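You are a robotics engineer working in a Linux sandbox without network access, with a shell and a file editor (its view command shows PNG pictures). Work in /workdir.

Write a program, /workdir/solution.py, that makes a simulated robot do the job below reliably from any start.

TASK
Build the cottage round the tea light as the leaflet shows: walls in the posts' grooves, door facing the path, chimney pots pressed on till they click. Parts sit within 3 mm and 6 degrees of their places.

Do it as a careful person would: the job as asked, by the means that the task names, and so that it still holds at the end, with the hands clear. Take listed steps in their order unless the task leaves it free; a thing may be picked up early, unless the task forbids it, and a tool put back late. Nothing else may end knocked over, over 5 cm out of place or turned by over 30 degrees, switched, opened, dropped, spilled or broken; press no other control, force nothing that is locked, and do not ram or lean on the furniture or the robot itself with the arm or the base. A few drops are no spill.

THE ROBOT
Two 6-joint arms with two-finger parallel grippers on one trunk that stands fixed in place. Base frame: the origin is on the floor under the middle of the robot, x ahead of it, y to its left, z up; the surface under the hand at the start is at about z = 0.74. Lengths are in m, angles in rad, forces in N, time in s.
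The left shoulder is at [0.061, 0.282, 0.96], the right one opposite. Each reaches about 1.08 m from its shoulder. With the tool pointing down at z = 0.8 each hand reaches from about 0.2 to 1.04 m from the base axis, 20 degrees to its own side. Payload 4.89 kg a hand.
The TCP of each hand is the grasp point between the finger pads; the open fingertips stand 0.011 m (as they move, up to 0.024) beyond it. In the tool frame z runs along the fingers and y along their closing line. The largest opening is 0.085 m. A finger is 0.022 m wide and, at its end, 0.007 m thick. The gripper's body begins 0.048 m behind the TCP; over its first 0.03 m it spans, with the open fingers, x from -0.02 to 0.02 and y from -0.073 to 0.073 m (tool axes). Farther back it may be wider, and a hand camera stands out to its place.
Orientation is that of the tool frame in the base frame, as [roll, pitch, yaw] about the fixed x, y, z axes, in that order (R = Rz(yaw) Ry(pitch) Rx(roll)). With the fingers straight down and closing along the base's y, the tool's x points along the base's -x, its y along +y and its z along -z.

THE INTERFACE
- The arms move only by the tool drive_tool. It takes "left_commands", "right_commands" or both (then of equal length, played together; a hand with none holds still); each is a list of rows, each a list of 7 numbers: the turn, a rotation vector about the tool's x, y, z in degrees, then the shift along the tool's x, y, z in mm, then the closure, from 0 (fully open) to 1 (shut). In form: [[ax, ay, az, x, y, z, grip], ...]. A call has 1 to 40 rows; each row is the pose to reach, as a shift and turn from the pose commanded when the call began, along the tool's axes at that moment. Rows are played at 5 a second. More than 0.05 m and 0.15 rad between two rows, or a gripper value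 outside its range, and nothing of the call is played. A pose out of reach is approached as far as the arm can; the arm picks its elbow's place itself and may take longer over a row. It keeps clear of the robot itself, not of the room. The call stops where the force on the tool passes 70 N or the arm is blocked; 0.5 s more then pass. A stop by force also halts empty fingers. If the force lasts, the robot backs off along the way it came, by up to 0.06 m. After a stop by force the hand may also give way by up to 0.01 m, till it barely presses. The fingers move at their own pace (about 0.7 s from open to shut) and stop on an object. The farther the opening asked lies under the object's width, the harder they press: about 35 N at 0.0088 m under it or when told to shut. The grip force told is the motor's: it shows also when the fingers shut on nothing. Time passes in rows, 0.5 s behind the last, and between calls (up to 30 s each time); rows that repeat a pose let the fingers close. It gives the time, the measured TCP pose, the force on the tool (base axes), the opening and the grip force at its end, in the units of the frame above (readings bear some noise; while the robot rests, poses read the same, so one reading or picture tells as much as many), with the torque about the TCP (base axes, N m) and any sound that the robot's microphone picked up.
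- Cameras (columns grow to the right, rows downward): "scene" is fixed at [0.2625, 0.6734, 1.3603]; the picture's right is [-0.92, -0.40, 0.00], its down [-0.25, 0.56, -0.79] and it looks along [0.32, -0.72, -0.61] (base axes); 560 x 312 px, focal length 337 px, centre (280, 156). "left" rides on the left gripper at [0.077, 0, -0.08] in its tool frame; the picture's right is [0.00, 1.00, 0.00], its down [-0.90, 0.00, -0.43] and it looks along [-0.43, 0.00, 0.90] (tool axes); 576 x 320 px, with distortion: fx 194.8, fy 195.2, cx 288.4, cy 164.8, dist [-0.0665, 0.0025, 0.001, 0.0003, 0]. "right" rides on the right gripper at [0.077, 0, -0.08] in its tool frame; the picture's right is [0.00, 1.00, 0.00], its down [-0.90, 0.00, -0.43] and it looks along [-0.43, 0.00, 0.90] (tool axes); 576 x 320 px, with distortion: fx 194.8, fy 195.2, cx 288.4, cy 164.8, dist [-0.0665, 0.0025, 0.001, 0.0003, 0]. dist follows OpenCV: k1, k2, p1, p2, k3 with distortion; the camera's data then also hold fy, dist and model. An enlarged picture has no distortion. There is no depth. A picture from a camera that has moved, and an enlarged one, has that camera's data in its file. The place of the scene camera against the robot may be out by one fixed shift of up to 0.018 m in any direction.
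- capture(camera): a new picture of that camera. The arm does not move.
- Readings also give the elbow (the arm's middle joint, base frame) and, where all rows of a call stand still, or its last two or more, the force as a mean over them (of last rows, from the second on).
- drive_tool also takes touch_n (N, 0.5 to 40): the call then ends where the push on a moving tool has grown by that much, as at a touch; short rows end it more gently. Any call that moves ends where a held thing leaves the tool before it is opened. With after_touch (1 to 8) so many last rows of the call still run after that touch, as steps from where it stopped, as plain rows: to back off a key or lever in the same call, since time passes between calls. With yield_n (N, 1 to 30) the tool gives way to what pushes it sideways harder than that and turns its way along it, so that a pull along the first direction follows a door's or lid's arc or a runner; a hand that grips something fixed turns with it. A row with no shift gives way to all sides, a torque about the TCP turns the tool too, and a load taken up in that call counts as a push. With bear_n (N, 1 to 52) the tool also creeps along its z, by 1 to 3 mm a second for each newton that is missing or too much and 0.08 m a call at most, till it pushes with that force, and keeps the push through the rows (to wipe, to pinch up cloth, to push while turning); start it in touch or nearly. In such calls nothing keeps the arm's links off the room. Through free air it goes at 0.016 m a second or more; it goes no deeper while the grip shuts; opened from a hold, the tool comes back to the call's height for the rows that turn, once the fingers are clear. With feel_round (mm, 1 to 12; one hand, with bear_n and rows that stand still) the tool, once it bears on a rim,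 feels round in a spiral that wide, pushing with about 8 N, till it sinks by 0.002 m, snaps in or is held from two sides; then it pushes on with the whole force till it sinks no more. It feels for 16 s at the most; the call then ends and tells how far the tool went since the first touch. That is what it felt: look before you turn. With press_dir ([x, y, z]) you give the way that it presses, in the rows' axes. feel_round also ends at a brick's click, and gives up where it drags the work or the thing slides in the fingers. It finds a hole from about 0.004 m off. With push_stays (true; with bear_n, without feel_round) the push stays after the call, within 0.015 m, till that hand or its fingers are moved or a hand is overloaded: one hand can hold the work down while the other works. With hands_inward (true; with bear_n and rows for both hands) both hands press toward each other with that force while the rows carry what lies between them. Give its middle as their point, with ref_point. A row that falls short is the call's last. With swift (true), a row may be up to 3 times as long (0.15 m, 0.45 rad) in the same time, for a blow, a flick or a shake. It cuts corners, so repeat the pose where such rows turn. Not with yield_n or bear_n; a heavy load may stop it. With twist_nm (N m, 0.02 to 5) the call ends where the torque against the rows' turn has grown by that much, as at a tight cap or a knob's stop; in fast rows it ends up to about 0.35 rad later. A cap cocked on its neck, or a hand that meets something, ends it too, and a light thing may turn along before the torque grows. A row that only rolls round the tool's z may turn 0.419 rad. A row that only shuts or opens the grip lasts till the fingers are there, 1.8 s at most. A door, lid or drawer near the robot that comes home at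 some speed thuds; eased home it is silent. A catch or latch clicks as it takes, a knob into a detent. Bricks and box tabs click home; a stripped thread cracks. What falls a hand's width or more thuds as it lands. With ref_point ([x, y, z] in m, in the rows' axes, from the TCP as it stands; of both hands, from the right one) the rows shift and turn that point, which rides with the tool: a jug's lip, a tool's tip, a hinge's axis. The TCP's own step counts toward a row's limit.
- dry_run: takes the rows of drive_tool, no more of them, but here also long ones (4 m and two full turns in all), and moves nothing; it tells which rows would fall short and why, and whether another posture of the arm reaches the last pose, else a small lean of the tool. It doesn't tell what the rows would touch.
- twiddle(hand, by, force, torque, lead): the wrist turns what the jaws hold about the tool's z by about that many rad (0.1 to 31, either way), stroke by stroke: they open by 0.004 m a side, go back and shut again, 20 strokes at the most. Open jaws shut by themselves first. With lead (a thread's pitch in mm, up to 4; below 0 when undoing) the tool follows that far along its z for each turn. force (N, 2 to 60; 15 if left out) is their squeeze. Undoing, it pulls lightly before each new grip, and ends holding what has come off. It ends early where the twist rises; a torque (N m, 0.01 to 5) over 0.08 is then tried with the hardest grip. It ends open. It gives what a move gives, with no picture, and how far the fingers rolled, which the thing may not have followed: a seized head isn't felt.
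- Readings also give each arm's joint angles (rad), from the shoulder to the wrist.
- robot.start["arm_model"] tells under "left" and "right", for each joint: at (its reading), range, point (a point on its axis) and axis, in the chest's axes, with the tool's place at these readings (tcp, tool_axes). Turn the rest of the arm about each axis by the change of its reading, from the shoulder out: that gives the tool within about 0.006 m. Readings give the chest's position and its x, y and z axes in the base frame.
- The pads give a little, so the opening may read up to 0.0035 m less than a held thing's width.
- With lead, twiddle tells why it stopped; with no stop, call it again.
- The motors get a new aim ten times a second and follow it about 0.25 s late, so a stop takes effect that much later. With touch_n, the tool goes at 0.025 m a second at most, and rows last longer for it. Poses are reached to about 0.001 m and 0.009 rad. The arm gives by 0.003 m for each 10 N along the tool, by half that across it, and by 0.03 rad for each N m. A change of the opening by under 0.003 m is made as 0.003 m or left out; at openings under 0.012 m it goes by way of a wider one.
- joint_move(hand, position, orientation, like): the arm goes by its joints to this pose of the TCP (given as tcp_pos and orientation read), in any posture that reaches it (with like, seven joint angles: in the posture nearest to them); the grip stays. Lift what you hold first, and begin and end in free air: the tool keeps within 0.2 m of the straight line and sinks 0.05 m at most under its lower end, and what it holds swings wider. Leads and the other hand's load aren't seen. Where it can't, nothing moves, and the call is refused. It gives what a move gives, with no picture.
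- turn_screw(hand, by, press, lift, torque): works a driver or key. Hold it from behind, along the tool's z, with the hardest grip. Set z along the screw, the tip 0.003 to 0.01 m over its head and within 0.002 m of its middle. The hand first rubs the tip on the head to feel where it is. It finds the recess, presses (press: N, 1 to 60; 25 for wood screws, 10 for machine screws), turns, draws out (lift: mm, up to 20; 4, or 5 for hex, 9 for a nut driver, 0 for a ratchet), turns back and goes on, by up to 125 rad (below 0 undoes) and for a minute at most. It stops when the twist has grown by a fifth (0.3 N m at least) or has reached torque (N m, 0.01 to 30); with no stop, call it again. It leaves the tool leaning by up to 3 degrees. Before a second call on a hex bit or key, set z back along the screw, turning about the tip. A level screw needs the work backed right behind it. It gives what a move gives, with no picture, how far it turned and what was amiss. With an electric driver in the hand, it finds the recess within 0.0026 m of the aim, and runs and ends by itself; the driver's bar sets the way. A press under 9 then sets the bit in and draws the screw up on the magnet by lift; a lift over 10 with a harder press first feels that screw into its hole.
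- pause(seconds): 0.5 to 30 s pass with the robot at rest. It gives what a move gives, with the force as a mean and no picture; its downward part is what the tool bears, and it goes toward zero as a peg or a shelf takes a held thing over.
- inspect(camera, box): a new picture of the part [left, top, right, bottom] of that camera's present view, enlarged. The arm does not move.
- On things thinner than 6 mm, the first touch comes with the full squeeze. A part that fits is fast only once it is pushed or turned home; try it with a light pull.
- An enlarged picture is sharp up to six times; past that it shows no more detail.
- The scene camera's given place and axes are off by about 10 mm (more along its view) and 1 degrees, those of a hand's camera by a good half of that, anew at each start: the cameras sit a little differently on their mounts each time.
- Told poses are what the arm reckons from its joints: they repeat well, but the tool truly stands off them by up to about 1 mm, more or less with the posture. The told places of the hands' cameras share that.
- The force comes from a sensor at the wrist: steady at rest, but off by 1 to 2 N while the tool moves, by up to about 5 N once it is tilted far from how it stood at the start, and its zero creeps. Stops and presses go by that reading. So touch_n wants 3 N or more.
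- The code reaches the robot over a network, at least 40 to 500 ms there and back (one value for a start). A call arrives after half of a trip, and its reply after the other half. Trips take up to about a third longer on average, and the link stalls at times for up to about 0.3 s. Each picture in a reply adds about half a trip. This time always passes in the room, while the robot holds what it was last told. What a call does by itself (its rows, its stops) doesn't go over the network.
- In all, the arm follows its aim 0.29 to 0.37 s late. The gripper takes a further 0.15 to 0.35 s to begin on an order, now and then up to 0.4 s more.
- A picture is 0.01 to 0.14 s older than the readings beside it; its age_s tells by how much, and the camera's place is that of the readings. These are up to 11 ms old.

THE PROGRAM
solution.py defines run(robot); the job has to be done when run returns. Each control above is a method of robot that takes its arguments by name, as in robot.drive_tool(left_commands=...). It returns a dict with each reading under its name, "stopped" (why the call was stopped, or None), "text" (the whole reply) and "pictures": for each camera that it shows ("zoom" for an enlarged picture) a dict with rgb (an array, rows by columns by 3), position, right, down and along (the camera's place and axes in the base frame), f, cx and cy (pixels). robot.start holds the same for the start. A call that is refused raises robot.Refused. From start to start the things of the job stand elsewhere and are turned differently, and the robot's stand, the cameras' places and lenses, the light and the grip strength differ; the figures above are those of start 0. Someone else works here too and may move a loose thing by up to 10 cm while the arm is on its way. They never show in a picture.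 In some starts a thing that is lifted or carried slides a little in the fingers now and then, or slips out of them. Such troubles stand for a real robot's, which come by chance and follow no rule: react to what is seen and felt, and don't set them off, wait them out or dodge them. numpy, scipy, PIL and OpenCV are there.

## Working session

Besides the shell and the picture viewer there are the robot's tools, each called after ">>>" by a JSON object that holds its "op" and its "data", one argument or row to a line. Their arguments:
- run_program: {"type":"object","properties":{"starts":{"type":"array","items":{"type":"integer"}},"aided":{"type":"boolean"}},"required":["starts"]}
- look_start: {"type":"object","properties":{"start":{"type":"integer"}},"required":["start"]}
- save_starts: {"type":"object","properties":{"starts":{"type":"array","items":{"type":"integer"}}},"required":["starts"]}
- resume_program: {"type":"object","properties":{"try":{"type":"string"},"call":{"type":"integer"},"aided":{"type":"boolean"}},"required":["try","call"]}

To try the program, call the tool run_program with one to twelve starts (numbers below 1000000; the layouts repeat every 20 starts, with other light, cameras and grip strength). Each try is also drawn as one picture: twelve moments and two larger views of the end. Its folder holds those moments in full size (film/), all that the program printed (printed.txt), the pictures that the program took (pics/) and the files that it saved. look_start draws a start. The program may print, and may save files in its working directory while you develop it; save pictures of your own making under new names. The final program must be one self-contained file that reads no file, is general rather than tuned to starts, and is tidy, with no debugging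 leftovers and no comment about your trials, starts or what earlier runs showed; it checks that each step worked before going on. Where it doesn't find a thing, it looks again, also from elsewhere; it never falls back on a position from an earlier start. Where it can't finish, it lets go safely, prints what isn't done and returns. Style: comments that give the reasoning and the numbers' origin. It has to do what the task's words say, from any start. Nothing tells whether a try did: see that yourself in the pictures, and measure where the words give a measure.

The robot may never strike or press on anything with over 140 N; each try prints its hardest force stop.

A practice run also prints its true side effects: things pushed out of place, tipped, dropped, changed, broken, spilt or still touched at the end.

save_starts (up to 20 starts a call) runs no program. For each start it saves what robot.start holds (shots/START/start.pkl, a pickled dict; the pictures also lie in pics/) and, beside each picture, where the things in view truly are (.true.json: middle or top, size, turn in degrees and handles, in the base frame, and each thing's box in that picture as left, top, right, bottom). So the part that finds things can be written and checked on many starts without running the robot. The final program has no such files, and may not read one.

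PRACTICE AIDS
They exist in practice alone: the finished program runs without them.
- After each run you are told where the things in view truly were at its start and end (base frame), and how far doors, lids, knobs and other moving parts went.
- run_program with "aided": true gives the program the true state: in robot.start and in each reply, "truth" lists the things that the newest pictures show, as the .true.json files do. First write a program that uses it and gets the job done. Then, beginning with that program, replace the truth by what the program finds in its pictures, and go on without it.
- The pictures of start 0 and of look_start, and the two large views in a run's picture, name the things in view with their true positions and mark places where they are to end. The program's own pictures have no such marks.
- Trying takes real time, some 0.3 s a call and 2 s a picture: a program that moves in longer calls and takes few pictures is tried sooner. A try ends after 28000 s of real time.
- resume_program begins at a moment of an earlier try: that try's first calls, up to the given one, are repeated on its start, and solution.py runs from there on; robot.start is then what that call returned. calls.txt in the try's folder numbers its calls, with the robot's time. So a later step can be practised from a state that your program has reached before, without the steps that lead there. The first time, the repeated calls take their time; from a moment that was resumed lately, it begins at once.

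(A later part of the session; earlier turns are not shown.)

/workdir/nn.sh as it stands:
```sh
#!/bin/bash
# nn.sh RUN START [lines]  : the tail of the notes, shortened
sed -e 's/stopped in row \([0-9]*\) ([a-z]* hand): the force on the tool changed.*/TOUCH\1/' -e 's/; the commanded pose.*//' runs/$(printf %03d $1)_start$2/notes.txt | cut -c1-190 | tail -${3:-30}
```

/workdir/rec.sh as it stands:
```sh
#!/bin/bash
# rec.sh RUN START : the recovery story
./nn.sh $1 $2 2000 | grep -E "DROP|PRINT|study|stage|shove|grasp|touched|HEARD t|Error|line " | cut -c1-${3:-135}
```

```bash
cd /workdir; for s in 54 56 35; do echo == $s; ./rec.sh 21 $s 150 | tail -34 | head -26; done
```

```text
== 54
[56 117s] study roof <[-76.5, 327.9, -9.4] yaw 98.2 tilt 0.3> 0.84 99 inf
[56 117s] grasp tea light right 1.45 59.0m 0.0m [12.91, 13.02, -88.86] [-3.67, -13.68, -29.85]
[76 161s] grasp post right 0.72 40.0m 0.0m [0.0, 0.0, 90.31] [0.0, 0.0, -0.0]m
[95 196s] grasp post right 0.71 40.0m 0.0m [0.0, 0.0, 90.21] [0.0, 0.0, -0.0]m
[117 232s] grasp post right 0.72 40.0m 0.0m [0.0, 0.0, 90.38] [0.0, 0.0, 0.0]
[139 267s] grasp post right 0.64 40.0m 0.0m [0.0, 0.0, -0.18] [0.0, 0.0, 90.0]
[161 306s] grasp plain wall left 0.39 26.0m 0.0m [-0.04, 0.04, -90.02] [-0.0, -0.0, -90.17]
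[185 345s] grasp window wall left 0.69 26.0m 0.0m [0.18, -0.18, -90.03] [0.0, 0.0, 0.79]
[209 385s] grasp window wall left 0.78 26.0m 0.0m [0.47, -0.47, -90.0] [0.0, 0.0, 0.32]
[233 425s] grasp door wall left 0.36 26.0m 0.0m [-0.05, 0.05, -89.94] [0.0, 0.0, -89.9]
[253 459s] grasp roof left 0.62 36.0m 0.0m [-0.0, 0.0, -81.81] [0.0, 0.0, -0.0]m
[274 493s] grasp chimney pot right 0.98 40.0m 0.0m [0.0, -0.0, -14.48]m [0.0, 0.0, 0.05]
[283 514s] INJECTED DROP chimney pot 6
[284 517s] HEARD thud
[284 517s] PRINT the chimney pot slipped out of the fingers; trying again
[292 534s] study chimney pot <[-13.2, -97.2, -5.0] yaw 82.5 tilt 89.9> 0.73 66 inf
[295 540s] shove chimney pot right <[-30.3, -95.9, 12.1] yaw -96.7 tilt 155.0> [0.04, -0.01, 0.0]
[310 603s] study chimney pot <[28.8, -101.6, -5.2] yaw 172.4 tilt 89.9> 0.74 67 inf
[313 609s] shove chimney pot right <[67.3, -106.6, 23.5] yaw -97.5 tilt 180.0> [-0.04, 0.01, 0.0]
[328 673s] study chimney pot <[-4.6, -97.9, -4.9] yaw 82.1 tilt 89.9> 0.74 68 inf
[331 680s] shove chimney pot right <[-21.7, -96.3, 12.2] yaw -97.6 tilt 155.0> [0.04, -0.01, 0.0]
[346 741s] study chimney pot <[17.3, -100.7, -5.1] yaw 171.5 tilt 90.0> 0.74 68 inf
[349 748s] shove chimney pot right <[55.7, -106.4, 23.5] yaw -98.5 tilt 180.0> [-0.04, 0.01, 0.0]
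[364 811s] study chimney pot <[-14.8, -95.9, -5.1] yaw 80.7 tilt 89.9> 0.74 69 inf
[367 818s] shove chimney pot right <[-31.8, -93.9, 12.0] yaw -98.8 tilt 155.0> [0.04, -0.01, 0.0]
[382 880s] study chimney pot <[27.1, -102.1, -4.8] yaw 170.0 tilt 90.0> 0.73 66 inf
== 56
[385 800s] study chimney pot <[100.3, 215.1, -5.1] yaw -119.2 tilt 91.4> 0.70 60 inf
[389 812s] stage chimney pot left 15.69 40.0m <[-60.0, 290.9, -5.9] yaw 90.0 tilt 90.0>
[394 853s] touched 9.4m [0.1, 0.3, 0.1]
[395 854s] PRINT the fingers met something on their way down to the chimney pot; trying again
[403 872s] study chimney pot <[100.3, 215.1, -5.1] yaw -119.2 tilt 91.8> 0.69 45 inf
[406 884s] study chimney pot <[100.3, 215.1, -5.5] yaw -119.1 tilt 91.3> 0.71 77 inf
[410 896s] stage chimney pot left 15.06 40.0m <[-70.8, 280.0, -5.9] yaw -63.4 tilt 90.0>
[415 935s] touched 9.3m [-0.2, 0.4, 0.6]
[416 936s] PRINT the fingers met something on their way down to the chimney pot; trying again
[424 953s] study chimney pot <[100.6, 215.1, -5.0] yaw -30.2 tilt 92.0> 0.69 44 inf
[427 965s] study chimney pot <[100.6, 215.1, -5.2] yaw -30.1 tilt 91.7> 0.69 57 inf
[431 977s] stage chimney pot left 13.95 40.0m <[-60.0, 290.9, -5.9] yaw 90.0 tilt 90.0>
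[436 1018s] touched 9.6m [0.1, 0.2, 0.9]
[437 1019s] PRINT the fingers met something on their way down to the chimney pot; trying again
[445 1037s] study chimney pot <[100.3, 215.2, -5.0] yaw -119.1 tilt 91.7> 0.69 43 inf
[448 1049s] study chimney pot <[100.4, 215.1, -5.4] yaw -119.1 tilt 91.2> 0.72 78 inf
[452 1060s] stage chimney pot left 14.18 40.0m <[-60.0, 290.9, -5.9] yaw -153.4 tilt 90.0>
[457 1099s] touched 9.7m [0.0, -0.1, 1.5]
[458 1101s] PRINT the fingers met something on their way down to the chimney pot; trying again
[466 1117s] study chimney pot <[100.4, 215.0, -4.9] yaw -119.3 tilt 91.9> 0.68 42 inf
[469 1130s] study chimney pot <[100.2, 214.9, -5.7] yaw -28.1 tilt 88.8> 0.67 57 inf
[471 1138s] study chimney pot <[100.3, 214.8, -5.4] yaw -29.3 tilt 90.0> 0.70 90 inf
[474 1150s] stage chimney pot left 17.14 40.0m <[-49.2, 280.0, -5.9] yaw 0.0 tilt 90.0>
[479 1191s] touched 9.2m [-0.2, 0.6, 0.3]
[480 1192s] PRINT the fingers met something on their way down to the chimney pot; trying again
[488 1210s] study chimney pot <[100.4, 215.0, -4.9] yaw -118.8 tilt 91.9> 0.68 41 inf
== 35
[235 469s] grasp plain wall left 0.42 26.0m 0.0m [0.01, -0.01, -90.01] [-0.0, -0.0, -90.48]
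[259 508s] grasp window wall left 0.76 26.0m 0.0m [0.4, -0.4, -90.04] [0.0, 0.0, 0.53]
[283 548s] grasp window wall left 0.79 26.0m 0.0m [0.46, -0.46, -89.95] [0.0, 0.0, -0.21]
[290 562s] INJECTED DROP window wall 2
[291 565s] PRINT the window wall slipped out of the fingers; trying again
[299 580s] study window wall <[96.7, 124.3, -10.3] yaw 100.0 tilt 77.8> 0.85 111 inf
[309 630s] grasp door wall left 0.39 26.0m 0.0m [-0.01, 0.01, -90.03] [0.0, 0.0, -89.9]
[317 648s] INJECTED DROP door wall 8
[318 652s] HEARD thud
[318 652s] PRINT the door wall slipped out of the fingers; trying again
[327 671s] study door wall <[-35.1, 159.4, -15.0] yaw -90.1 tilt 0.5> 0.57 4 11.36
[330 682s] study door wall <[-35.3, 157.7, -9.7] yaw -89.9 tilt 0.5> 0.46 -32 10.85
[337 701s] study door wall <[-30.1, 15.1, -0.1] yaw 94.6 tilt 7.5> 0.91 100 34.29
[344 720s] grasp door wall right 2.08 26.0m 0.0m [5.6, 6.29, 94.4] [0.0, 0.0, 90.02]
[374 777s] PRINT the window wall lies where the hands can't take it; trying again
[382 826s] study window wall <[25.7, 110.9, 5.1] yaw -80.0 tilt 102.1> 0.84 113 inf
[386 837s] PRINT the window wall lies where the hands can't take it; trying again
[393 881s] study window wall <[25.6, 110.8, 5.0] yaw -80.0 tilt 102.1> 0.85 116 inf
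[397 891s] PRINT the window wall lies where the hands can't take it; trying again
[404 935s] study window wall <[25.8, 111.1, 5.1] yaw -80.0 tilt 102.1> 0.85 114 inf
[408 946s] PRINT the window wall lies where the hands can't take it; trying again
[415 990s] study window wall <[25.6, 111.0, 5.2] yaw 99.9 tilt 102.1> 0.84 113 inf
[419 1000s] PRINT the window wall lies where the hands can't take it; trying again
[426 1044s] study window wall <[96.8, 124.3, -10.3] yaw 100.0 tilt 77.9> 0.85 114 inf
[430 1056s] PRINT the window wall lies where the hands can't take it; trying again
[437 1100s] study window wall <[25.7, 111.1, 5.1] yaw 100.0 tilt 102.1> 0.85 114 inf
```

```bash
cd /workdir; ./nn.sh 21 24 3000 | awk -F'[][ ]' '$2>=276 && $2<=484' | grep -v "painted\|post <" | cut -c1-130 | awk 'NR<48 || NR>100' | head -110
```

```text
[277 638s] anchor [-0.7, 0.05, 1.8]m 0.62
[277 638s] anchor [0.7, 0.91, -1.18]m 0.78
[277 638s] sits window wall [0.47, -0.37, -0.23]m [-0.08, 0.17, 0.23] 0.92 [120]
[279 642s] grasp door wall left 0.38 26.0m 0.0m [-0.04, 0.04, -90.06] [0.0, 0.0, -89.46]
[282 649s] last look door wall [-0.96, 0.57, 0.04, -0.21, 0.19, -16.8]m 0.50
[282 649s] PRINT the door wall has moved; trying again
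[290 667s] study door wall <[-34.0, 157.0, -15.2] yaw 90.0 tilt 4.7> 0.90 82 23.41
[292 672s] grasp door wall left 2.11 26.0m 0.0m [-3.88, -3.55, 89.99] [0.0, 0.0, 90.48]
[296 684s] last look door wall [0.93, -0.33, 0.13, 3.62, 1.0, -1.68]m 0.85
[299 691s] gripped 4.1m 4.0m [0.87, 0.21, 0.48]m [0.5, 0.3, 1.0]
[303 696s] anchor [2.88, -0.44, -1.0]m 0.56
[303 696s] anchor [-1.76, -0.69, -1.7]m 0.43
[303 696s] in hand [-7.69, 0.65, 6.84]m [0.15, 10.19, -0.72] 0.75 [0.44, 0.05, 0.35]m
[306 700s] anchor [2.4, -1.0, -0.79]m 0.76
[306 700s] anchor [-1.64, -0.62, -1.86]m 0.46
[306 700s] in hand [1.83, 2.93, -0.38]m [0.02, -0.36, 0.1] 0.69 [0.4, 0.05, 0.36]m
[311 709s] lined up [-0.0, 0.0, 0.08] [-0.11, 0.11, -0.34]
[312 712s] sink 71.0m 70.4m [-0.1, 0.3, 0.9] [-0.04, -0.03, 0.04] None
[313 713s] sink 4.0m 68.9m [-0.2, 0.6, 0.8] [-0.07, -0.05, 0.03] TOUCH3
[316 715s] anchor [2.13, 0.41, 0.06]m 0.58
[316 715s] anchor [-1.82, -0.54, -1.78]m 0.44
[316 715s] in hand [1.13, 3.02, -0.89]m [-0.01, 1.7, 0.04] 0.73 [0.3, 0.05, 0.38]m
[317 718s] lined up [0.0, 0.0, 0.08] [-0.3, -0.01, 0.13]
[318 720s] sink 71.0m 70.6m [0.2, 0.3, 0.3] [-0.03, 0.01, 0.05] None
[319 722s] sink 4.0m 69.5m [-0.2, 0.2, 2.0] [-0.06, -0.07, 0.01] TOUCH2
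[322 723s] anchor [2.49, -1.03, -1.28]m 0.77
[322 723s] anchor [-1.75, -0.46, -1.78]m 0.45
[322 723s] in hand [-0.29, 2.57, -1.29]m [0.06, 0.23, -0.03] 0.71 [0.37, 0.05, 0.41]m
[327 732s] lined up [-0.0, -0.0, 0.08] [-0.65, -0.13, 0.01]
[328 735s] sink 71.0m 71.9m [-0.2, -0.1, 0.5] [0.03, -0.05, 0.02] None
[329 736s] sink 4.0m 69.4m [-0.3, 0.2, 1.9] [-0.08, -0.09, 0.01] TOUCH3
[332 738s] anchor [1.19, -0.87, -1.21]m 0.54
[332 738s] anchor [-1.7, -0.82, -1.47]m 0.45
[332 738s] in hand [0.28, 2.77, -3.01]m [0.12, 0.14, -0.07] 0.74 [0.3, 0.05, 0.39]m
[337 746s] lined up [0.0, 0.0, 0.08] [0.37, -0.03, -0.04]
[338 749s] sink 71.0m 70.7m [0.4, 0.1, 2.1] [-0.02, 0.04, 0.05] None
[339 750s] sink 4.0m 69.8m [-0.1, -0.1, 0.3] [0.02, -0.04, 0.04] TOUCH3
[342 752s] anchor [1.89, -1.29, -0.35]m 0.67
[342 752s] anchor [-1.73, -0.66, -1.81]m 0.46
[342 752s] in hand [-1.92, 1.33, -0.12]m [0.02, 2.49, -0.07] 0.74 [0.31, 0.05, 0.38]m
[343 755s] lined up [-0.0, 0.0, 0.08] [-0.54, -0.02, -0.01]
[344 757s] sink 71.0m 70.7m [-0.2, -0.3, 0.7] [0.04, -0.04, 0.03] None
[345 759s] sink 4.0m 69.9m [-0.3, -0.1, 0.3] [0.04, -0.05, 0.04] TOUCH3
[348 760s] anchor [1.09, -1.0, -0.63]m 0.53
[348 760s] anchor [-1.72, -0.64, -1.67]m 0.44
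[348 760s] in hand [-0.25, 2.16, -1.99]m [0.05, 1.66, 0.18] 0.77 [0.27, 0.05, 0.38]m
[352 768s] lined up [-0.0, 0.0, 0.08] [0.47, -0.44, -0.07]
[470 1023s] anchor [0.02, -3.91, 1.82]m 0.87
[470 1023s] in hand [0.17, -0.32, -0.54]m [-0.13, -0.02, -0.17] 0.76 [0.07, 0.05, 0.18]m
[475 1032s] lined up [-0.15, -0.32, 3.56]m [0.61, -0.28, 0.1]
[476 1034s] sink 2.0m 1.7m [0.4, 0.7, 0.2] [-0.03, 0.12, 0.04] None
[476 1034s] sink 4.0m 1.7m [0.4, 0.7, 0.2] [-0.03, 0.12, 0.04] False
[477 1036s] sink -3.0m 0.7m [-0.2, 0.4, 1.4] [0.04, 0.04, 0.05] TOUCH5
[481 1040s] anchor [0.34, -1.16, -0.57]m 0.72
[481 1040s] anchor [-0.32, -4.2, 2.74]m 0.80
[481 1040s] sits roof [2.41, -0.8, -0.08]m [-0.18, -0.2, 0.7] 0.76 [100]
[481 1040s] grasp chimney pot right 0.97 40.0m 0.0m [-0.0, 0.0, 14.99] [0.0, 0.0, 15.7]
```

```bash
cd /workdir && ls && wc -l src/*.py && cat drops.cfg && cat build.sh
```

```text
__pycache__
build.sh
cal0.py
cal_s0_right.npy
calls.py
cases
cs.py
dev.py
drops.cfg
drops_high.cfg
drops_mid.cfg
ed.py
ev.py
ex.py
lib0.py
mc_wall.py
meas.py
mont.py
mount_s0_right.pkl
mv.py
nn.sh
off.py
pics
prog.py
rec.sh
rp.py
runs
shots
slips.py
solution.py
src
src_bak16
src_bak19
start0
sv.py
syn.py
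t1.py
t10.py
t11.py
t12.py
t13.py
t14.py
t15.py
t16.py
t2.py
t3.py
t4.py
t5.py
t6.py
t7.py
t8.py
t9.py
tools.py
tr.py
v1.py
v2.py
v3.py
v4.py
v5.py
v6.py
v7.py
   228 src/a_geometry.py
   126 src/b_kit.py
   348 src/c_vision.py
   212 src/d_arm.py
   312 src/e_parts.py
   189 src/f_room.py
   203 src/g_search.py
   258 src/h_grasp.py
   482 src/i_job.py
  2358 total
DROPS={'tea light':.5,'post':.25,'plain wall':.5,'window wall':.4,'door wall':.5,'roof':.6,'chimney pot':.4,'fir tree':.6}
#!/bin/bash
# build.sh dev|final
cd /workdir
if [ "$1" = final ]; then cat src/*.py | grep -vE '^\s*note\(' > solution.py; else cat src/*.py dev.py > solution.py; fi
python3 -m py_compile solution.py && wc -l solution.py
```

```bash
cd /workdir && cat src/i_job.py
```

```text
# ---------------------------------------------------------------- handling one part

def refit(views, shape, guess, spreads, others, axes, give=0.0):
    """Fits with the narrow spread, and with the wider ones too unless that fit is a very good one."""
    fits = []
    for spread in spreads:
        fits.append(fit_pose(views, shape, guess, spread, others, axes, give))
        if fits[-1].support > 0.72:
            break
    return max(fits, key=lambda result: result.support)


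def pick(room, part, grasp):
    """Takes the part, after a last look from just above it."""
    arm, kind, t = grasp.arm, part.kind, grasp.tool
    height = approach_height(kind, grasp.start, t, grasp.opening)
    part.tried.append(grasp)
    arm.set_gap(grasp.opening)
    room.travel(arm, pose(at=way_up(t) * height) @ t)

    view = arm.look(carry(grasp.start, kind.shape.corners))
    spin = 0.2 if kind.round and tilt(grasp.start) < 5 else 1
    seen = refit([view], kind.shape, grasp.start, [(d, d, 0.2 * d, 0.2 * d, 0.2 * d, spin * d) for d in (1.5, 3.5)],
                 room.things(part), level_axes(grasp.start, kind.shape))
    note("last look", kind.name, seen.x, seen.support)
    if seen.support < SURE - 0.03:
        raise Gone(f"the {kind.name} has moved")
    part.pose, t = seen.pose, seen.pose @ inverse(grasp.grip)
    arm.correct(pose(at=way_up(t) * height) @ t)
    if grasp.opening - grasp.width < 8 * MM:
        arm.settle(pose(at=way_up(t) * height) @ t, np.array([0, 0, finger_tip(grasp.opening)]))
    if arm.slide(t[:3, 3] - arm.tool[:3, 3], 5 * MM, touch_n=5):
        short = arm.tool[2, 3] - t[2, 3]
        note("touched", short, arm.force)
        arm.slide(way_up(t) * (height if short > 3 * MM else 1 * MM), 10 * MM)
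        if short > 3 * MM:
            raise Gone(f"the fingers met something on their way down to the {kind.name}")

    arm.set_gap(max(0.0, grasp.width - 11 * MM))  # the full squeeze comes at 9 mm under the width
    note("gripped", arm.gap, grasp.width, (inverse(t) @ arm.tool)[:3, 3], arm.force)
    if not max(grasp.width - 4 * MM, 2 * MM) < arm.gap < grasp.width + 2 * MM:
        arm.set_gap(grasp.opening)
        arm.slide(way_up(t) * height, 10 * MM)
        raise Gone(f"the fingers did not close on the {kind.name} as they should")
    arm.held, part.seat = (part, inverse(arm.tool) @ seen.pose), grasp.seat
    part.lose()
    arm.slide(grasp.lift, 5 * MM)


def sight(room, arm, points, landmarks, others):
    """Pictures of the points from the working hand and from the idle one, both set on the landmarks."""
    views = [arm.look(points), arm.twin.look(points, 20 * MM)]
    for view in views:
        support = anchor(view, landmarks, others)
        note("anchor", view.mend[:3, 3], support)
    return views


def measure_grip(room, grasp, landmarks):
    """Finds how the part lies in the hand, as against the landmarks round its place; False if it can't."""
    arm = grasp.arm
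    part, grip = arm.held
    shape = part.kind.shape
    points = np.vstack([carry(arm.tool @ grip, shape.corners), grasp.seat[:3, 3] + UP * part.kind.entry])
    views = sight(room, arm, points, landmarks, room.things() + [(shape, arm.tool @ grip)])
    tool = views[0].tool
    # The pads fix the part across the closing line; along them it can slide and swing.
    seen = refit(views, shape, tool @ grip, [(d, 1.2, d, 0.7, 1.5 * d, 0.7) for d in (1.5, 4, 8)], room.things(),
                 tool @ shift(z=finger_tip(grasp.width) - 8 * MM), give=0.25)
    note("in hand", seen.x[:3], np.degrees(seen.x[3:6]), seen.support, seen.error[:3])
    if seen.support > SURE - 0.07:
        arm.held = (part, inverse(arm.tool) @ seen.pose)
    return seen.support > SURE - 0.07


# Where a part is tried, one after the other: along and across its seat (mm). Sockets and grooves
# have about 0.6 mm of play to each side.
TAPS = [(0, 0), (0, 0), (0, 0.8), (0, -0.8), (0.9, 0), (-0.9, 0), (0, 0), (0, 1.6), (0, -1.6)]


def push_home(room, grasp, landmarks):
    """Lines the held part up over its seat and slides it in, by feel."""
    arm, seat = grasp.arm, grasp.seat
    kind = arm.held[0].kind
    foot = np.array([0, 0, kind.shape.corners[:, 2].min()])
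    clear = kind.entry + HOVER

    def height():
        return (arm.tool @ arm.held[1])[2, 3] - seat[2, 3]

    def sink(to, step, touch_n):
        stopped = height() - to > 0.5 * MM and arm.slide(-UP * (height() - to), step, touch_n=touch_n)
        note("sink", to, height(), arm.force, arm.reply[arm.side + "_wrist_torque"], stopped)
        return not stopped

    room.travel(arm, lifted(seat, clear) @ inverse(arm.held[1]))
    for along, across in TAPS:
        if not measure_grip(room, grasp, landmarks):
            # Another stretch of background often helps.
            arm.slide(UP * 12 * MM, 6 * MM)
            if not measure_grip(room, grasp, landmarks):
                raise Trouble(f"the {kind.name} can't be made out in the hand")
        grip = arm.held[1]
        target = seat @ shift(along * MM, across * MM, kind.entry + 3 * MM) @ inverse(grip)
        if angle_between(target[:3, 2], arm.tool[:3, 2]) > 4:
            # It has swung in the fingers: right it up here, and measure again.
            room.go(arm, lifted(target, HOVER))
            continue
        arm.settle(target, carry(grip, foot))
        note("lined up", carry(inverse(seat) @ arm.tool @ grip, foot), np.degrees(vector_of(inverse(seat) @ arm.tool @ grip)))
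        # A gentle first touch, a quicker slide, and a gentle end on the seat.
        if sink(kind.entry - 4 * MM, 1 * MM, 3 if kind in WALLS else 5):
            if sink(max(4 * MM, grasp.short), 5 * MM, 8) and not grasp.short:
                sink(-3 * MM, 1 * MM, 5)
        # A pot stops 2 mm short, where its catch begins.
        if height() < grasp.short + (4.5 if kind is CHIMNEY_POT else 2.5) * MM:
            return
        arm.slide(UP * (clear - height()), 5 * MM)
    raise Trouble(f"the {kind.name} does not go into its place")


def let_go(arm):
    part, grip = arm.held
    part.pose, arm.held = arm.tool @ grip, None
    arm.set_gap(min(arm.gap + LET_GO, WIDEST))
    arm.slide(way_up(arm.tool) * RETREAT, 10 * MM)


def set_down(room, arm, rest):
    """Lowers the held part at rest till it touches, and lets go. It has to be found anew."""
    part, grip = arm.held
    room.travel(arm, lifted(rest, 1.5 * HOVER) @ inverse(grip))
    arm.slide(-UP * 2.5 * HOVER, 3 * MM, touch_n=3.5)
    let_go(arm)
    room.rest(arm)
    part.lose()


def put_away(room, arm):
    """Frees a hand: sets the part down on a free spot, or failing that straight below."""
    part, grip = arm.held
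    kind, t = part.kind, arm.tool @ grip
    middle = carry(t, kind.shape.middle)
    for spot in sorted(free_spots(room, kind, room.things())[:6], key=lambda spot: np.linalg.norm(spot - middle)):
        for lie in (t, on_ground(kind, t)):
            rest = resting(kind, lie, spot)
            if (room.leeway(arm, rest @ inverse(grip), arm.gap, room.things(), SNUG) >= SNUG
                    and room.route(arm, lifted(rest, 1.5 * HOVER) @ inverse(grip), MARGIN, room.things())):
                return set_down(room, arm, rest)
    arm.slide(-UP * (middle[2] - TABLE_Z * MM), 5 * MM, touch_n=3.5)
    let_go(arm)
    part.lose()


def recover(room):
    """Empties the hands and draws both arms back, as far as that can be done."""
    for arm in room.arms:
        for step in ([put_away] if arm.held else []) + [Room.rest]:
            try:
                step(room, arm)
            except Trouble as trouble:
                print(f"{trouble}, while drawing back")


def press(arm):
    """Pushes straight down till a click is heard, then eases off. The catch takes some 20 N."""
    clicks, start, z = arm.clicks, arm.aim, arm.tool[2, 3]
    # The arm gives about 2 N for each millimetre; if the hand sinks 5 mm, it is sliding off.
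    while arm.clicks == clicks and arm.force[2] < 36 and arm.tool[2, 3] > z - 5 * MM:
        if arm.slide(-UP * 4 * MM, 1 * MM):
            break
        note("press", arm.tool[:3, 3] - start[:3, 3], arm.force, arm.reply.get("heard"))
    arm.slide(UP * (arm.tool[2, 3] - arm.aim[2, 3]), 2 * MM)


def press_on(room, arm, part):
    """Presses a pot that stands on its stud home with the shut fingertips; True if it clicks."""
    top, clicks = carry(part.pose, (0, 0, POT_HIGH * MM)), arm.clicks
    arm.set_gap(0.0)
    down = arm.within_reach(pose(DOWN[:3, :3], top + UP * 0.05), top)
    # Flat fingertips keep the pot straight; leaning ones have to meet it with their very edge.
    edge = np.sign(np.round(-down[2, 0], 2)) * 11 * MM
    over = pose(down[:3, :3], top + UP * 10 * MM) @ shift(-edge, 0, -finger_tip(0.0))
    room.travel(arm, over)
    arm.correct(over)
    arm.slide(-UP * 14 * MM, 2 * MM, touch_n=5)
    note("on pot", arm.tool[:3, 3] - over[:3, 3], arm.force)
    press(arm)
    arm.slide(UP * 25 * MM, 10 * MM)
    arm.set_gap(WIDEST / 2)
    return arm.clicks > clicks


def confirm(room, arm, part, seat, landmarks):
    """Looks whether the part sits as it should, now that the fingers are off it."""
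    shape = part.kind.shape
    part.pose = seat
    views = sight(room, arm, carry(seat, shape.corners), landmarks, room.things())
    spreads = [(d, d, 1.5 * d, d, d, 0 if part.kind.round else 2) for d in (0.4, 1, 2)]
    # A post looks much the same each way round, so the other three ways are tried as well.
    seen, *rivals = [refit(views, shape, seat @ turn("z", a), spreads, room.things(part), seat, give=0.3)
                     for a in (SQUARE if part.kind is CORNER_POST else [0])]
    note("sits", part.kind.name, seen.x[:3], np.degrees(seen.x[3:6]), seen.support, [round(merit(f)) for f in [seen] + rivals])
    if any(merit(rival) > merit(seen) for rival in rivals):
        raise Gone("the post's grooves face the wrong way")
    # The task allows 3 mm and 6 degrees; the rest is left for the error of this look.
    if (seen.support < SURE - 0.1 or np.linalg.norm(seen.x[:3]) > 2.6 * MM
            or np.linalg.norm(seen.x[3:6]) > np.radians(4.5)):
        raise Gone(f"the {part.kind.name} does not seem to sit in its place")
    part.pose = seat @ pose(rot_of([0, 0, seen.x[5]]), (*seen.x[:2], 0))


def in_place(kind, t, seat):
    """Whether a part at t has been let go, or has fallen, into its seat. A pot may be yet to press."""
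    off = carry(inverse(seat) @ t, kind.shape.middle) - kind.shape.middle
    if kind in WALLS:
        off[0] /= 3  # the grooves hide its ends, and leave it next to no play that way
    turns = [np.linalg.norm(vector_of(inverse(t) @ seat @ turn("z", spin))) for spin in kind.spins]
    return (np.linalg.norm(off) < (4.5 if kind is CHIMNEY_POT else 2.6) * MM
            and (tilt(t) if kind.round else np.degrees(min(turns))) < 4.5)


def stage(room, part, seats, later):
    """Moves a part to a free spot from where it can be taken to its seat; False if there's no way."""
    grasp = choose_staging(room, part, seats, later)
    if grasp:
        note("stage", part.kind.name, grasp.arm.side, grasp.cost, grasp.opening, grasp.seat)
        pick(room, part, grasp)
        set_down(room, grasp.arm, grasp.seat)
        part.tried.remove(grasp)
    return bool(grasp)


def move_aside(room, part, seat, later):
    """Stages a part whose turn has not come yet, and finds it again; False if there's no way."""
    try:
        if not stage(room, part, [seat], later):
            return False
    except Trouble as trouble:
        print(trouble)
        recover(room)
        part.lose()
    search(room, [part])
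    return True


def shove(room, part):
    """Pushes a part that no grasp suits out into the open; False if the fingers can't get behind it."""
    choice = choose_shove(room, part)
    if choice:
        arm, t, push = choice
        note("shove", part.kind.name, arm.side, t, push)
        part.shoves.append(push)
        room.rest(arm)
        arm.set_gap(0.0)
        room.travel(arm, lifted(t, RETREAT))
        arm.correct(lifted(t, RETREAT))
        if not arm.slide(-UP * RETREAT, 5 * MM, touch_n=4):
            arm.slide(push, 3 * MM, touch_n=5)
            part.pose = pose(at=(arm.tool - t)[:3, 3]) @ part.pose
            arm.slide(-unit(push) * 4 * MM, 4 * MM)
        arm.slide(UP * RETREAT, 10 * MM)
        room.rest(arm)
        part.lose()
    return bool(choice)


def regrip(room, part, seat, landmarks):
    """For a part that no one grasp takes to its seat: sets it down between; False if that fails too."""
    things = room.things(part)
    if part.kind is CORNER_POST:
        # The socket is square, so the post can wait in it with its grooves turned the wrong way.
        sockets = [seat @ turn("z", a) for a in SQUARE]
        grasp = choose_grasp(room, part.kind, part.pose, sockets, things, part.tried)
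        if grasp:
            carry_out(room, part, grasp, landmarks)
            return True
    return stage(room, part, [seat], things)


def make_room(room, part):
    """For a part that the hands can't get at: moves a neighbour away, or else pushes the part."""
    beside = [other for other in room.parts if other.kind.round and not other.seated and other is not part
              and other.pose is not None and np.linalg.norm(other.middle - part.middle) < 0.13]
    beside.sort(key=lambda other: np.linalg.norm(other.middle - part.middle))
    if not (any(move_aside(room, other, other.pose, room.things(other)) for other in beside[:2])
            or shove(room, part)):
        raise Gone(f"the {part.kind.name} lies where the hands can't take it")


def carry_out(room, part, grasp, landmarks):
    note("grasp", part.kind.name, grasp.arm.side, grasp.cost, grasp.opening, grasp.short, np.degrees(vector_of(grasp.start @ inverse(grasp.grip) @ DOWN)), np.degrees(vector_of(grasp.seat @ inverse(grasp.grip) @ DOWN)))
    pick(room, part, grasp)
    push_home(room, grasp, landmarks)
    if part.kind is CHIMNEY_POT:
        press(grasp.arm)  # the pads keep it straight, but a weak grip may let it slide
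    let_go(grasp.arm)
    if part.kind is CHIMNEY_POT:
        part.pose = grasp.seat
    else:
        confirm(room, grasp.arm, part, grasp.seat, landmarks)


def put(room, part, locate, can_wait=False):
    """Gets a part into its seat, finding it anew whenever it has moved or fallen.

    locate(part) gives the seat and the landmarks round it. With can_wait, a part that is not found
    or that the hands can't get at is left for later.
    """
    kind, clicks = part.kind, room.clicks
    for _ in range(10):
        if part.pose is None and not search(room, [part]):
            if can_wait:
                return
            raise Stuck(f"the {kind.name} is nowhere to be seen")
        try:
            seat, landmarks = locate(part)
            if not in_place(kind, part.pose, seat):
                grasp = choose_grasp(room, kind, part.pose, [seat], room.things(part), part.tried)
                if not grasp:
                    if not regrip(room, part, seat, landmarks):
                        if can_wait:
                            return
                        make_room(room, part)
                    continue
                carry_out(room, part, grasp, landmarks)
            if kind is CHIMNEY_POT:
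                arm = part.tried[-1].arm if part.tried else room.right
                if room.clicks == clicks and not press_on(room, arm, part):
                    raise Gone("the chimney pot has not clicked")
                confirm(room, arm, part, seat, landmarks)
            part.seated = True
            return
        except Trouble as trouble:
            print(f"{trouble}; trying again")
            recover(room)
            if isinstance(trouble, Gone):
                part.lose()
    raise Stuck(f"the {kind.name} could not be put in its place")


def put_all(room, parts, locate):
    """Puts the parts of one step in turn. One that has fallen among the others waits till they are gone."""
    for can_wait in (True, False):
        for part in parts:
            if not part.seated:
                put(room, part, locate, can_wait)


# ---------------------------------------------------------------- the job

def post_at(room, seat):
    """The post that has been put in that socket, or None."""
    return next((part for part in room.parts if part.kind is CORNER_POST and part.seated
                 and np.linalg.norm(part.pose[:2, 3] - seat[:2, 3]) < 10 * MM), None)


def post_seat(room):
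    """The first free socket. The far ones come first, so that no hand reaches over a near post."""
    return next(seat for seat in POST_SEATS if not post_at(room, seat)), [(BASE, HERE)]


def wall_seat(room, pair):
    """A wall's seat and landmarks. The posts have more play than the grooves, so they are measured."""
    posts, shown, views = [post_at(room, seat) for seat in POST_SEATS], [], []
    for post, seat in zip(posts, POST_SEATS):
        post.pose = seat
    tops = np.array([carry(seat, (0, 0, POST_HIGH * MM)) for seat in POST_SEATS])
    # A wall that has fallen against a post tips it, but the post rights itself once that is taken.
    fallen = [(p.kind.shape, p.pose) for p in room.parts if p.kind in WALLS and not p.seated and p.pose is not None]
    alone = [POST.clearance(seat, fallen, 5 * MM) >= 5 * MM for seat in POST_SEATS]
    # A post that leans still shows up to half of its edges; the more views, the surer their mean.
    for lean, bar in ((5, 0.62), (15, 0.58), (15, 0.54)):
        views.append(room.observe(room.left, tops, lean, 0.18, views, posts, 22 * MM))
        anchor(views[-1], [(POST, post.pose) for post in posts], room.things())
        fits = [refit(views[-1:], POST, seat, [(d, d, 0, 0, 0, 2) for d in (0.6, 1.2)], room.things(post), None)
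                for post, seat in zip(posts, POST_SEATS)]
        for post, seen in zip(posts, fits):
            note("post", seen.pose, seen.support)
            post.pose = seen.pose if seen.support > SURE else post.pose
        shown.append([seen.support for seen in fits])
        amiss = (np.mean(shown, 0) < bar) & alone
        if all(fits[i].support > SURE for i in pair) and not amiss.any():
            break
    if amiss.any():
        for post in itertools.compress(posts, amiss):
            post.seated = False
            post.lose()
        put_all(room, posts, lambda _: post_seat(room))
        raise Gone("a post was not seen standing in its socket")
    return between(*[posts[i].pose for i in pair]), [(POST, posts[i].pose) for i in pair]


def between(a, b):
    """The seat of a wall: midway between the grooves that posts at a and b turn to each other."""
    ends = [min(carry(p, [(6.5 * MM, 0, 0), (0, 6.5 * MM, 0)]),
                key=lambda groove: np.linalg.norm(groove - q[:3, 3])) for p, q in ((a, b), (b, a))]
    along = ends[1] - ends[0]
    return pose(at=np.mean(ends, 0)) @ turn("z", np.degrees(np.arctan2(along[1], along[0])))


# The leaflet's order: tea light; posts with their grooves inwards; plain wall at the back, window
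# walls at the sides, door wall facing the path; roof; chimney pots; fir tree.
POST_SEATS = [shift(x * MM, y * MM) @ turn("z", yaw) for (x, y), yaw in zip(SOCKETS, (180, 90, -90, 0))]
WALL_POSTS = ((0, 1), (1, 3), (0, 2), (2, 3))
ROOF_SEAT = pose(at=HOUSE)
TREE_SEAT = shift(*np.array(TREE_SOCKET) * MM)


def stud_seat(roof, far):
    """The seat of the far or the near chimney pot, with the roof at that pose."""
    return roof @ shift(STUD_X * MM * np.sign(roof[0, 0]) * (1 if far else -1), 0, RIDGE_TOP * MM)


def clear_site(room, parts, seats):
    """Moves aside those of the last parts that the finished cottage would shut in."""
    cottage = [(ROOF, ROOF_SEAT)] + [(POST, t) for t in POST_SEATS]
    cottage += [(PLAIN, between(POST_SEATS[a], POST_SEATS[b])) for a, b in WALL_POSTS]
    for part, seat in zip(parts, seats):
        if part.pose is not None and np.linalg.norm(part.pose[:2, 3] - HOUSE[:2]) < 0.16:
            later = FIXED + cottage + [(p.kind.shape, p.pose) for p in parts if p is not part and p.pose is not None]
            grasp = choose_grasp(room, part.kind, part.pose, [seat], later)
            if not grasp or grasp.cost > 5 + 7 * (tilt(part.pose) > 45):
                move_aside(room, part, seat, later)


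def roof_seat(room):
    return ROOF_SEAT, [(BASE, HERE)] + [(POST, post_at(room, seat).pose) for seat in POST_SEATS]


def mind_roof(room, roof, pots):
    """Looks whether the roof still sits right, and else puts it back. Clicked pots ride along."""
    recover(room)
    try:
        confirm(room, room.right, roof, *roof_seat(room))
    except Gone as trouble:
        print(trouble)
        riders = [pot for pot in pots if pot.seated]
        for part in [roof] + riders:
            part.lose()
        roof.seated = False
        put(room, roof, lambda _: roof_seat(room))
        for pot in riders:
            pot.pose = stud_seat(roof.pose, pot.last[0] > HOUSE[0])


def build(room):
    find_base(room)
    light, roof, tree = Part(TEA_LIGHT), Part(COTTAGE_ROOF), Part(FIR_TREE)
    pots = [Part(CHIMNEY_POT), Part(CHIMNEY_POT)]
    posts = [part for part in reversed(room.parts) if part.kind is CORNER_POST]
    walls = [part for part in room.parts if part.kind in WALLS]
    room.parts += [roof, light, *pots, tree]
    search(room, [part for part in room.parts if part.pose is None])
    clear_site(room, [*pots, tree], [stud_seat(ROOF_SEAT, True), stud_seat(ROOF_SEAT, False), TREE_SEAT])

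    def pot_seat(pot):
        if pot.tried:  # a try has failed, maybe close to the roof
            mind_roof(room, roof, pots)
        return stud_seat(roof.pose, pot is pots[0]), [(ROOF, roof.pose)]

    put(room, light, lambda _: (shift(HOUSE_X * MM), [(BASE, HERE)]))
    put_all(room, posts, lambda _: post_seat(room))
    put_all(room, walls, lambda wall: wall_seat(room, WALL_POSTS[walls.index(wall)]))
    put(room, roof, lambda _: roof_seat(room))
    for pot in pots:
        put(room, pot, pot_seat)
    put(room, tree, lambda _: (TREE_SEAT, [(BASE, HERE)]))
    mind_roof(room, roof, pots)


def run(robot):
    room = Room(robot)
    try:
        build(room)
        print("The cottage is built.")
    except (Stuck, Trouble, robot.Refused) as trouble:
        left = ", ".join(part.kind.name for part in room.parts if not part.seated) or "all parts"
        print(f"Not finished: {trouble}. Not in place: {left}.")
    recover(room)
```

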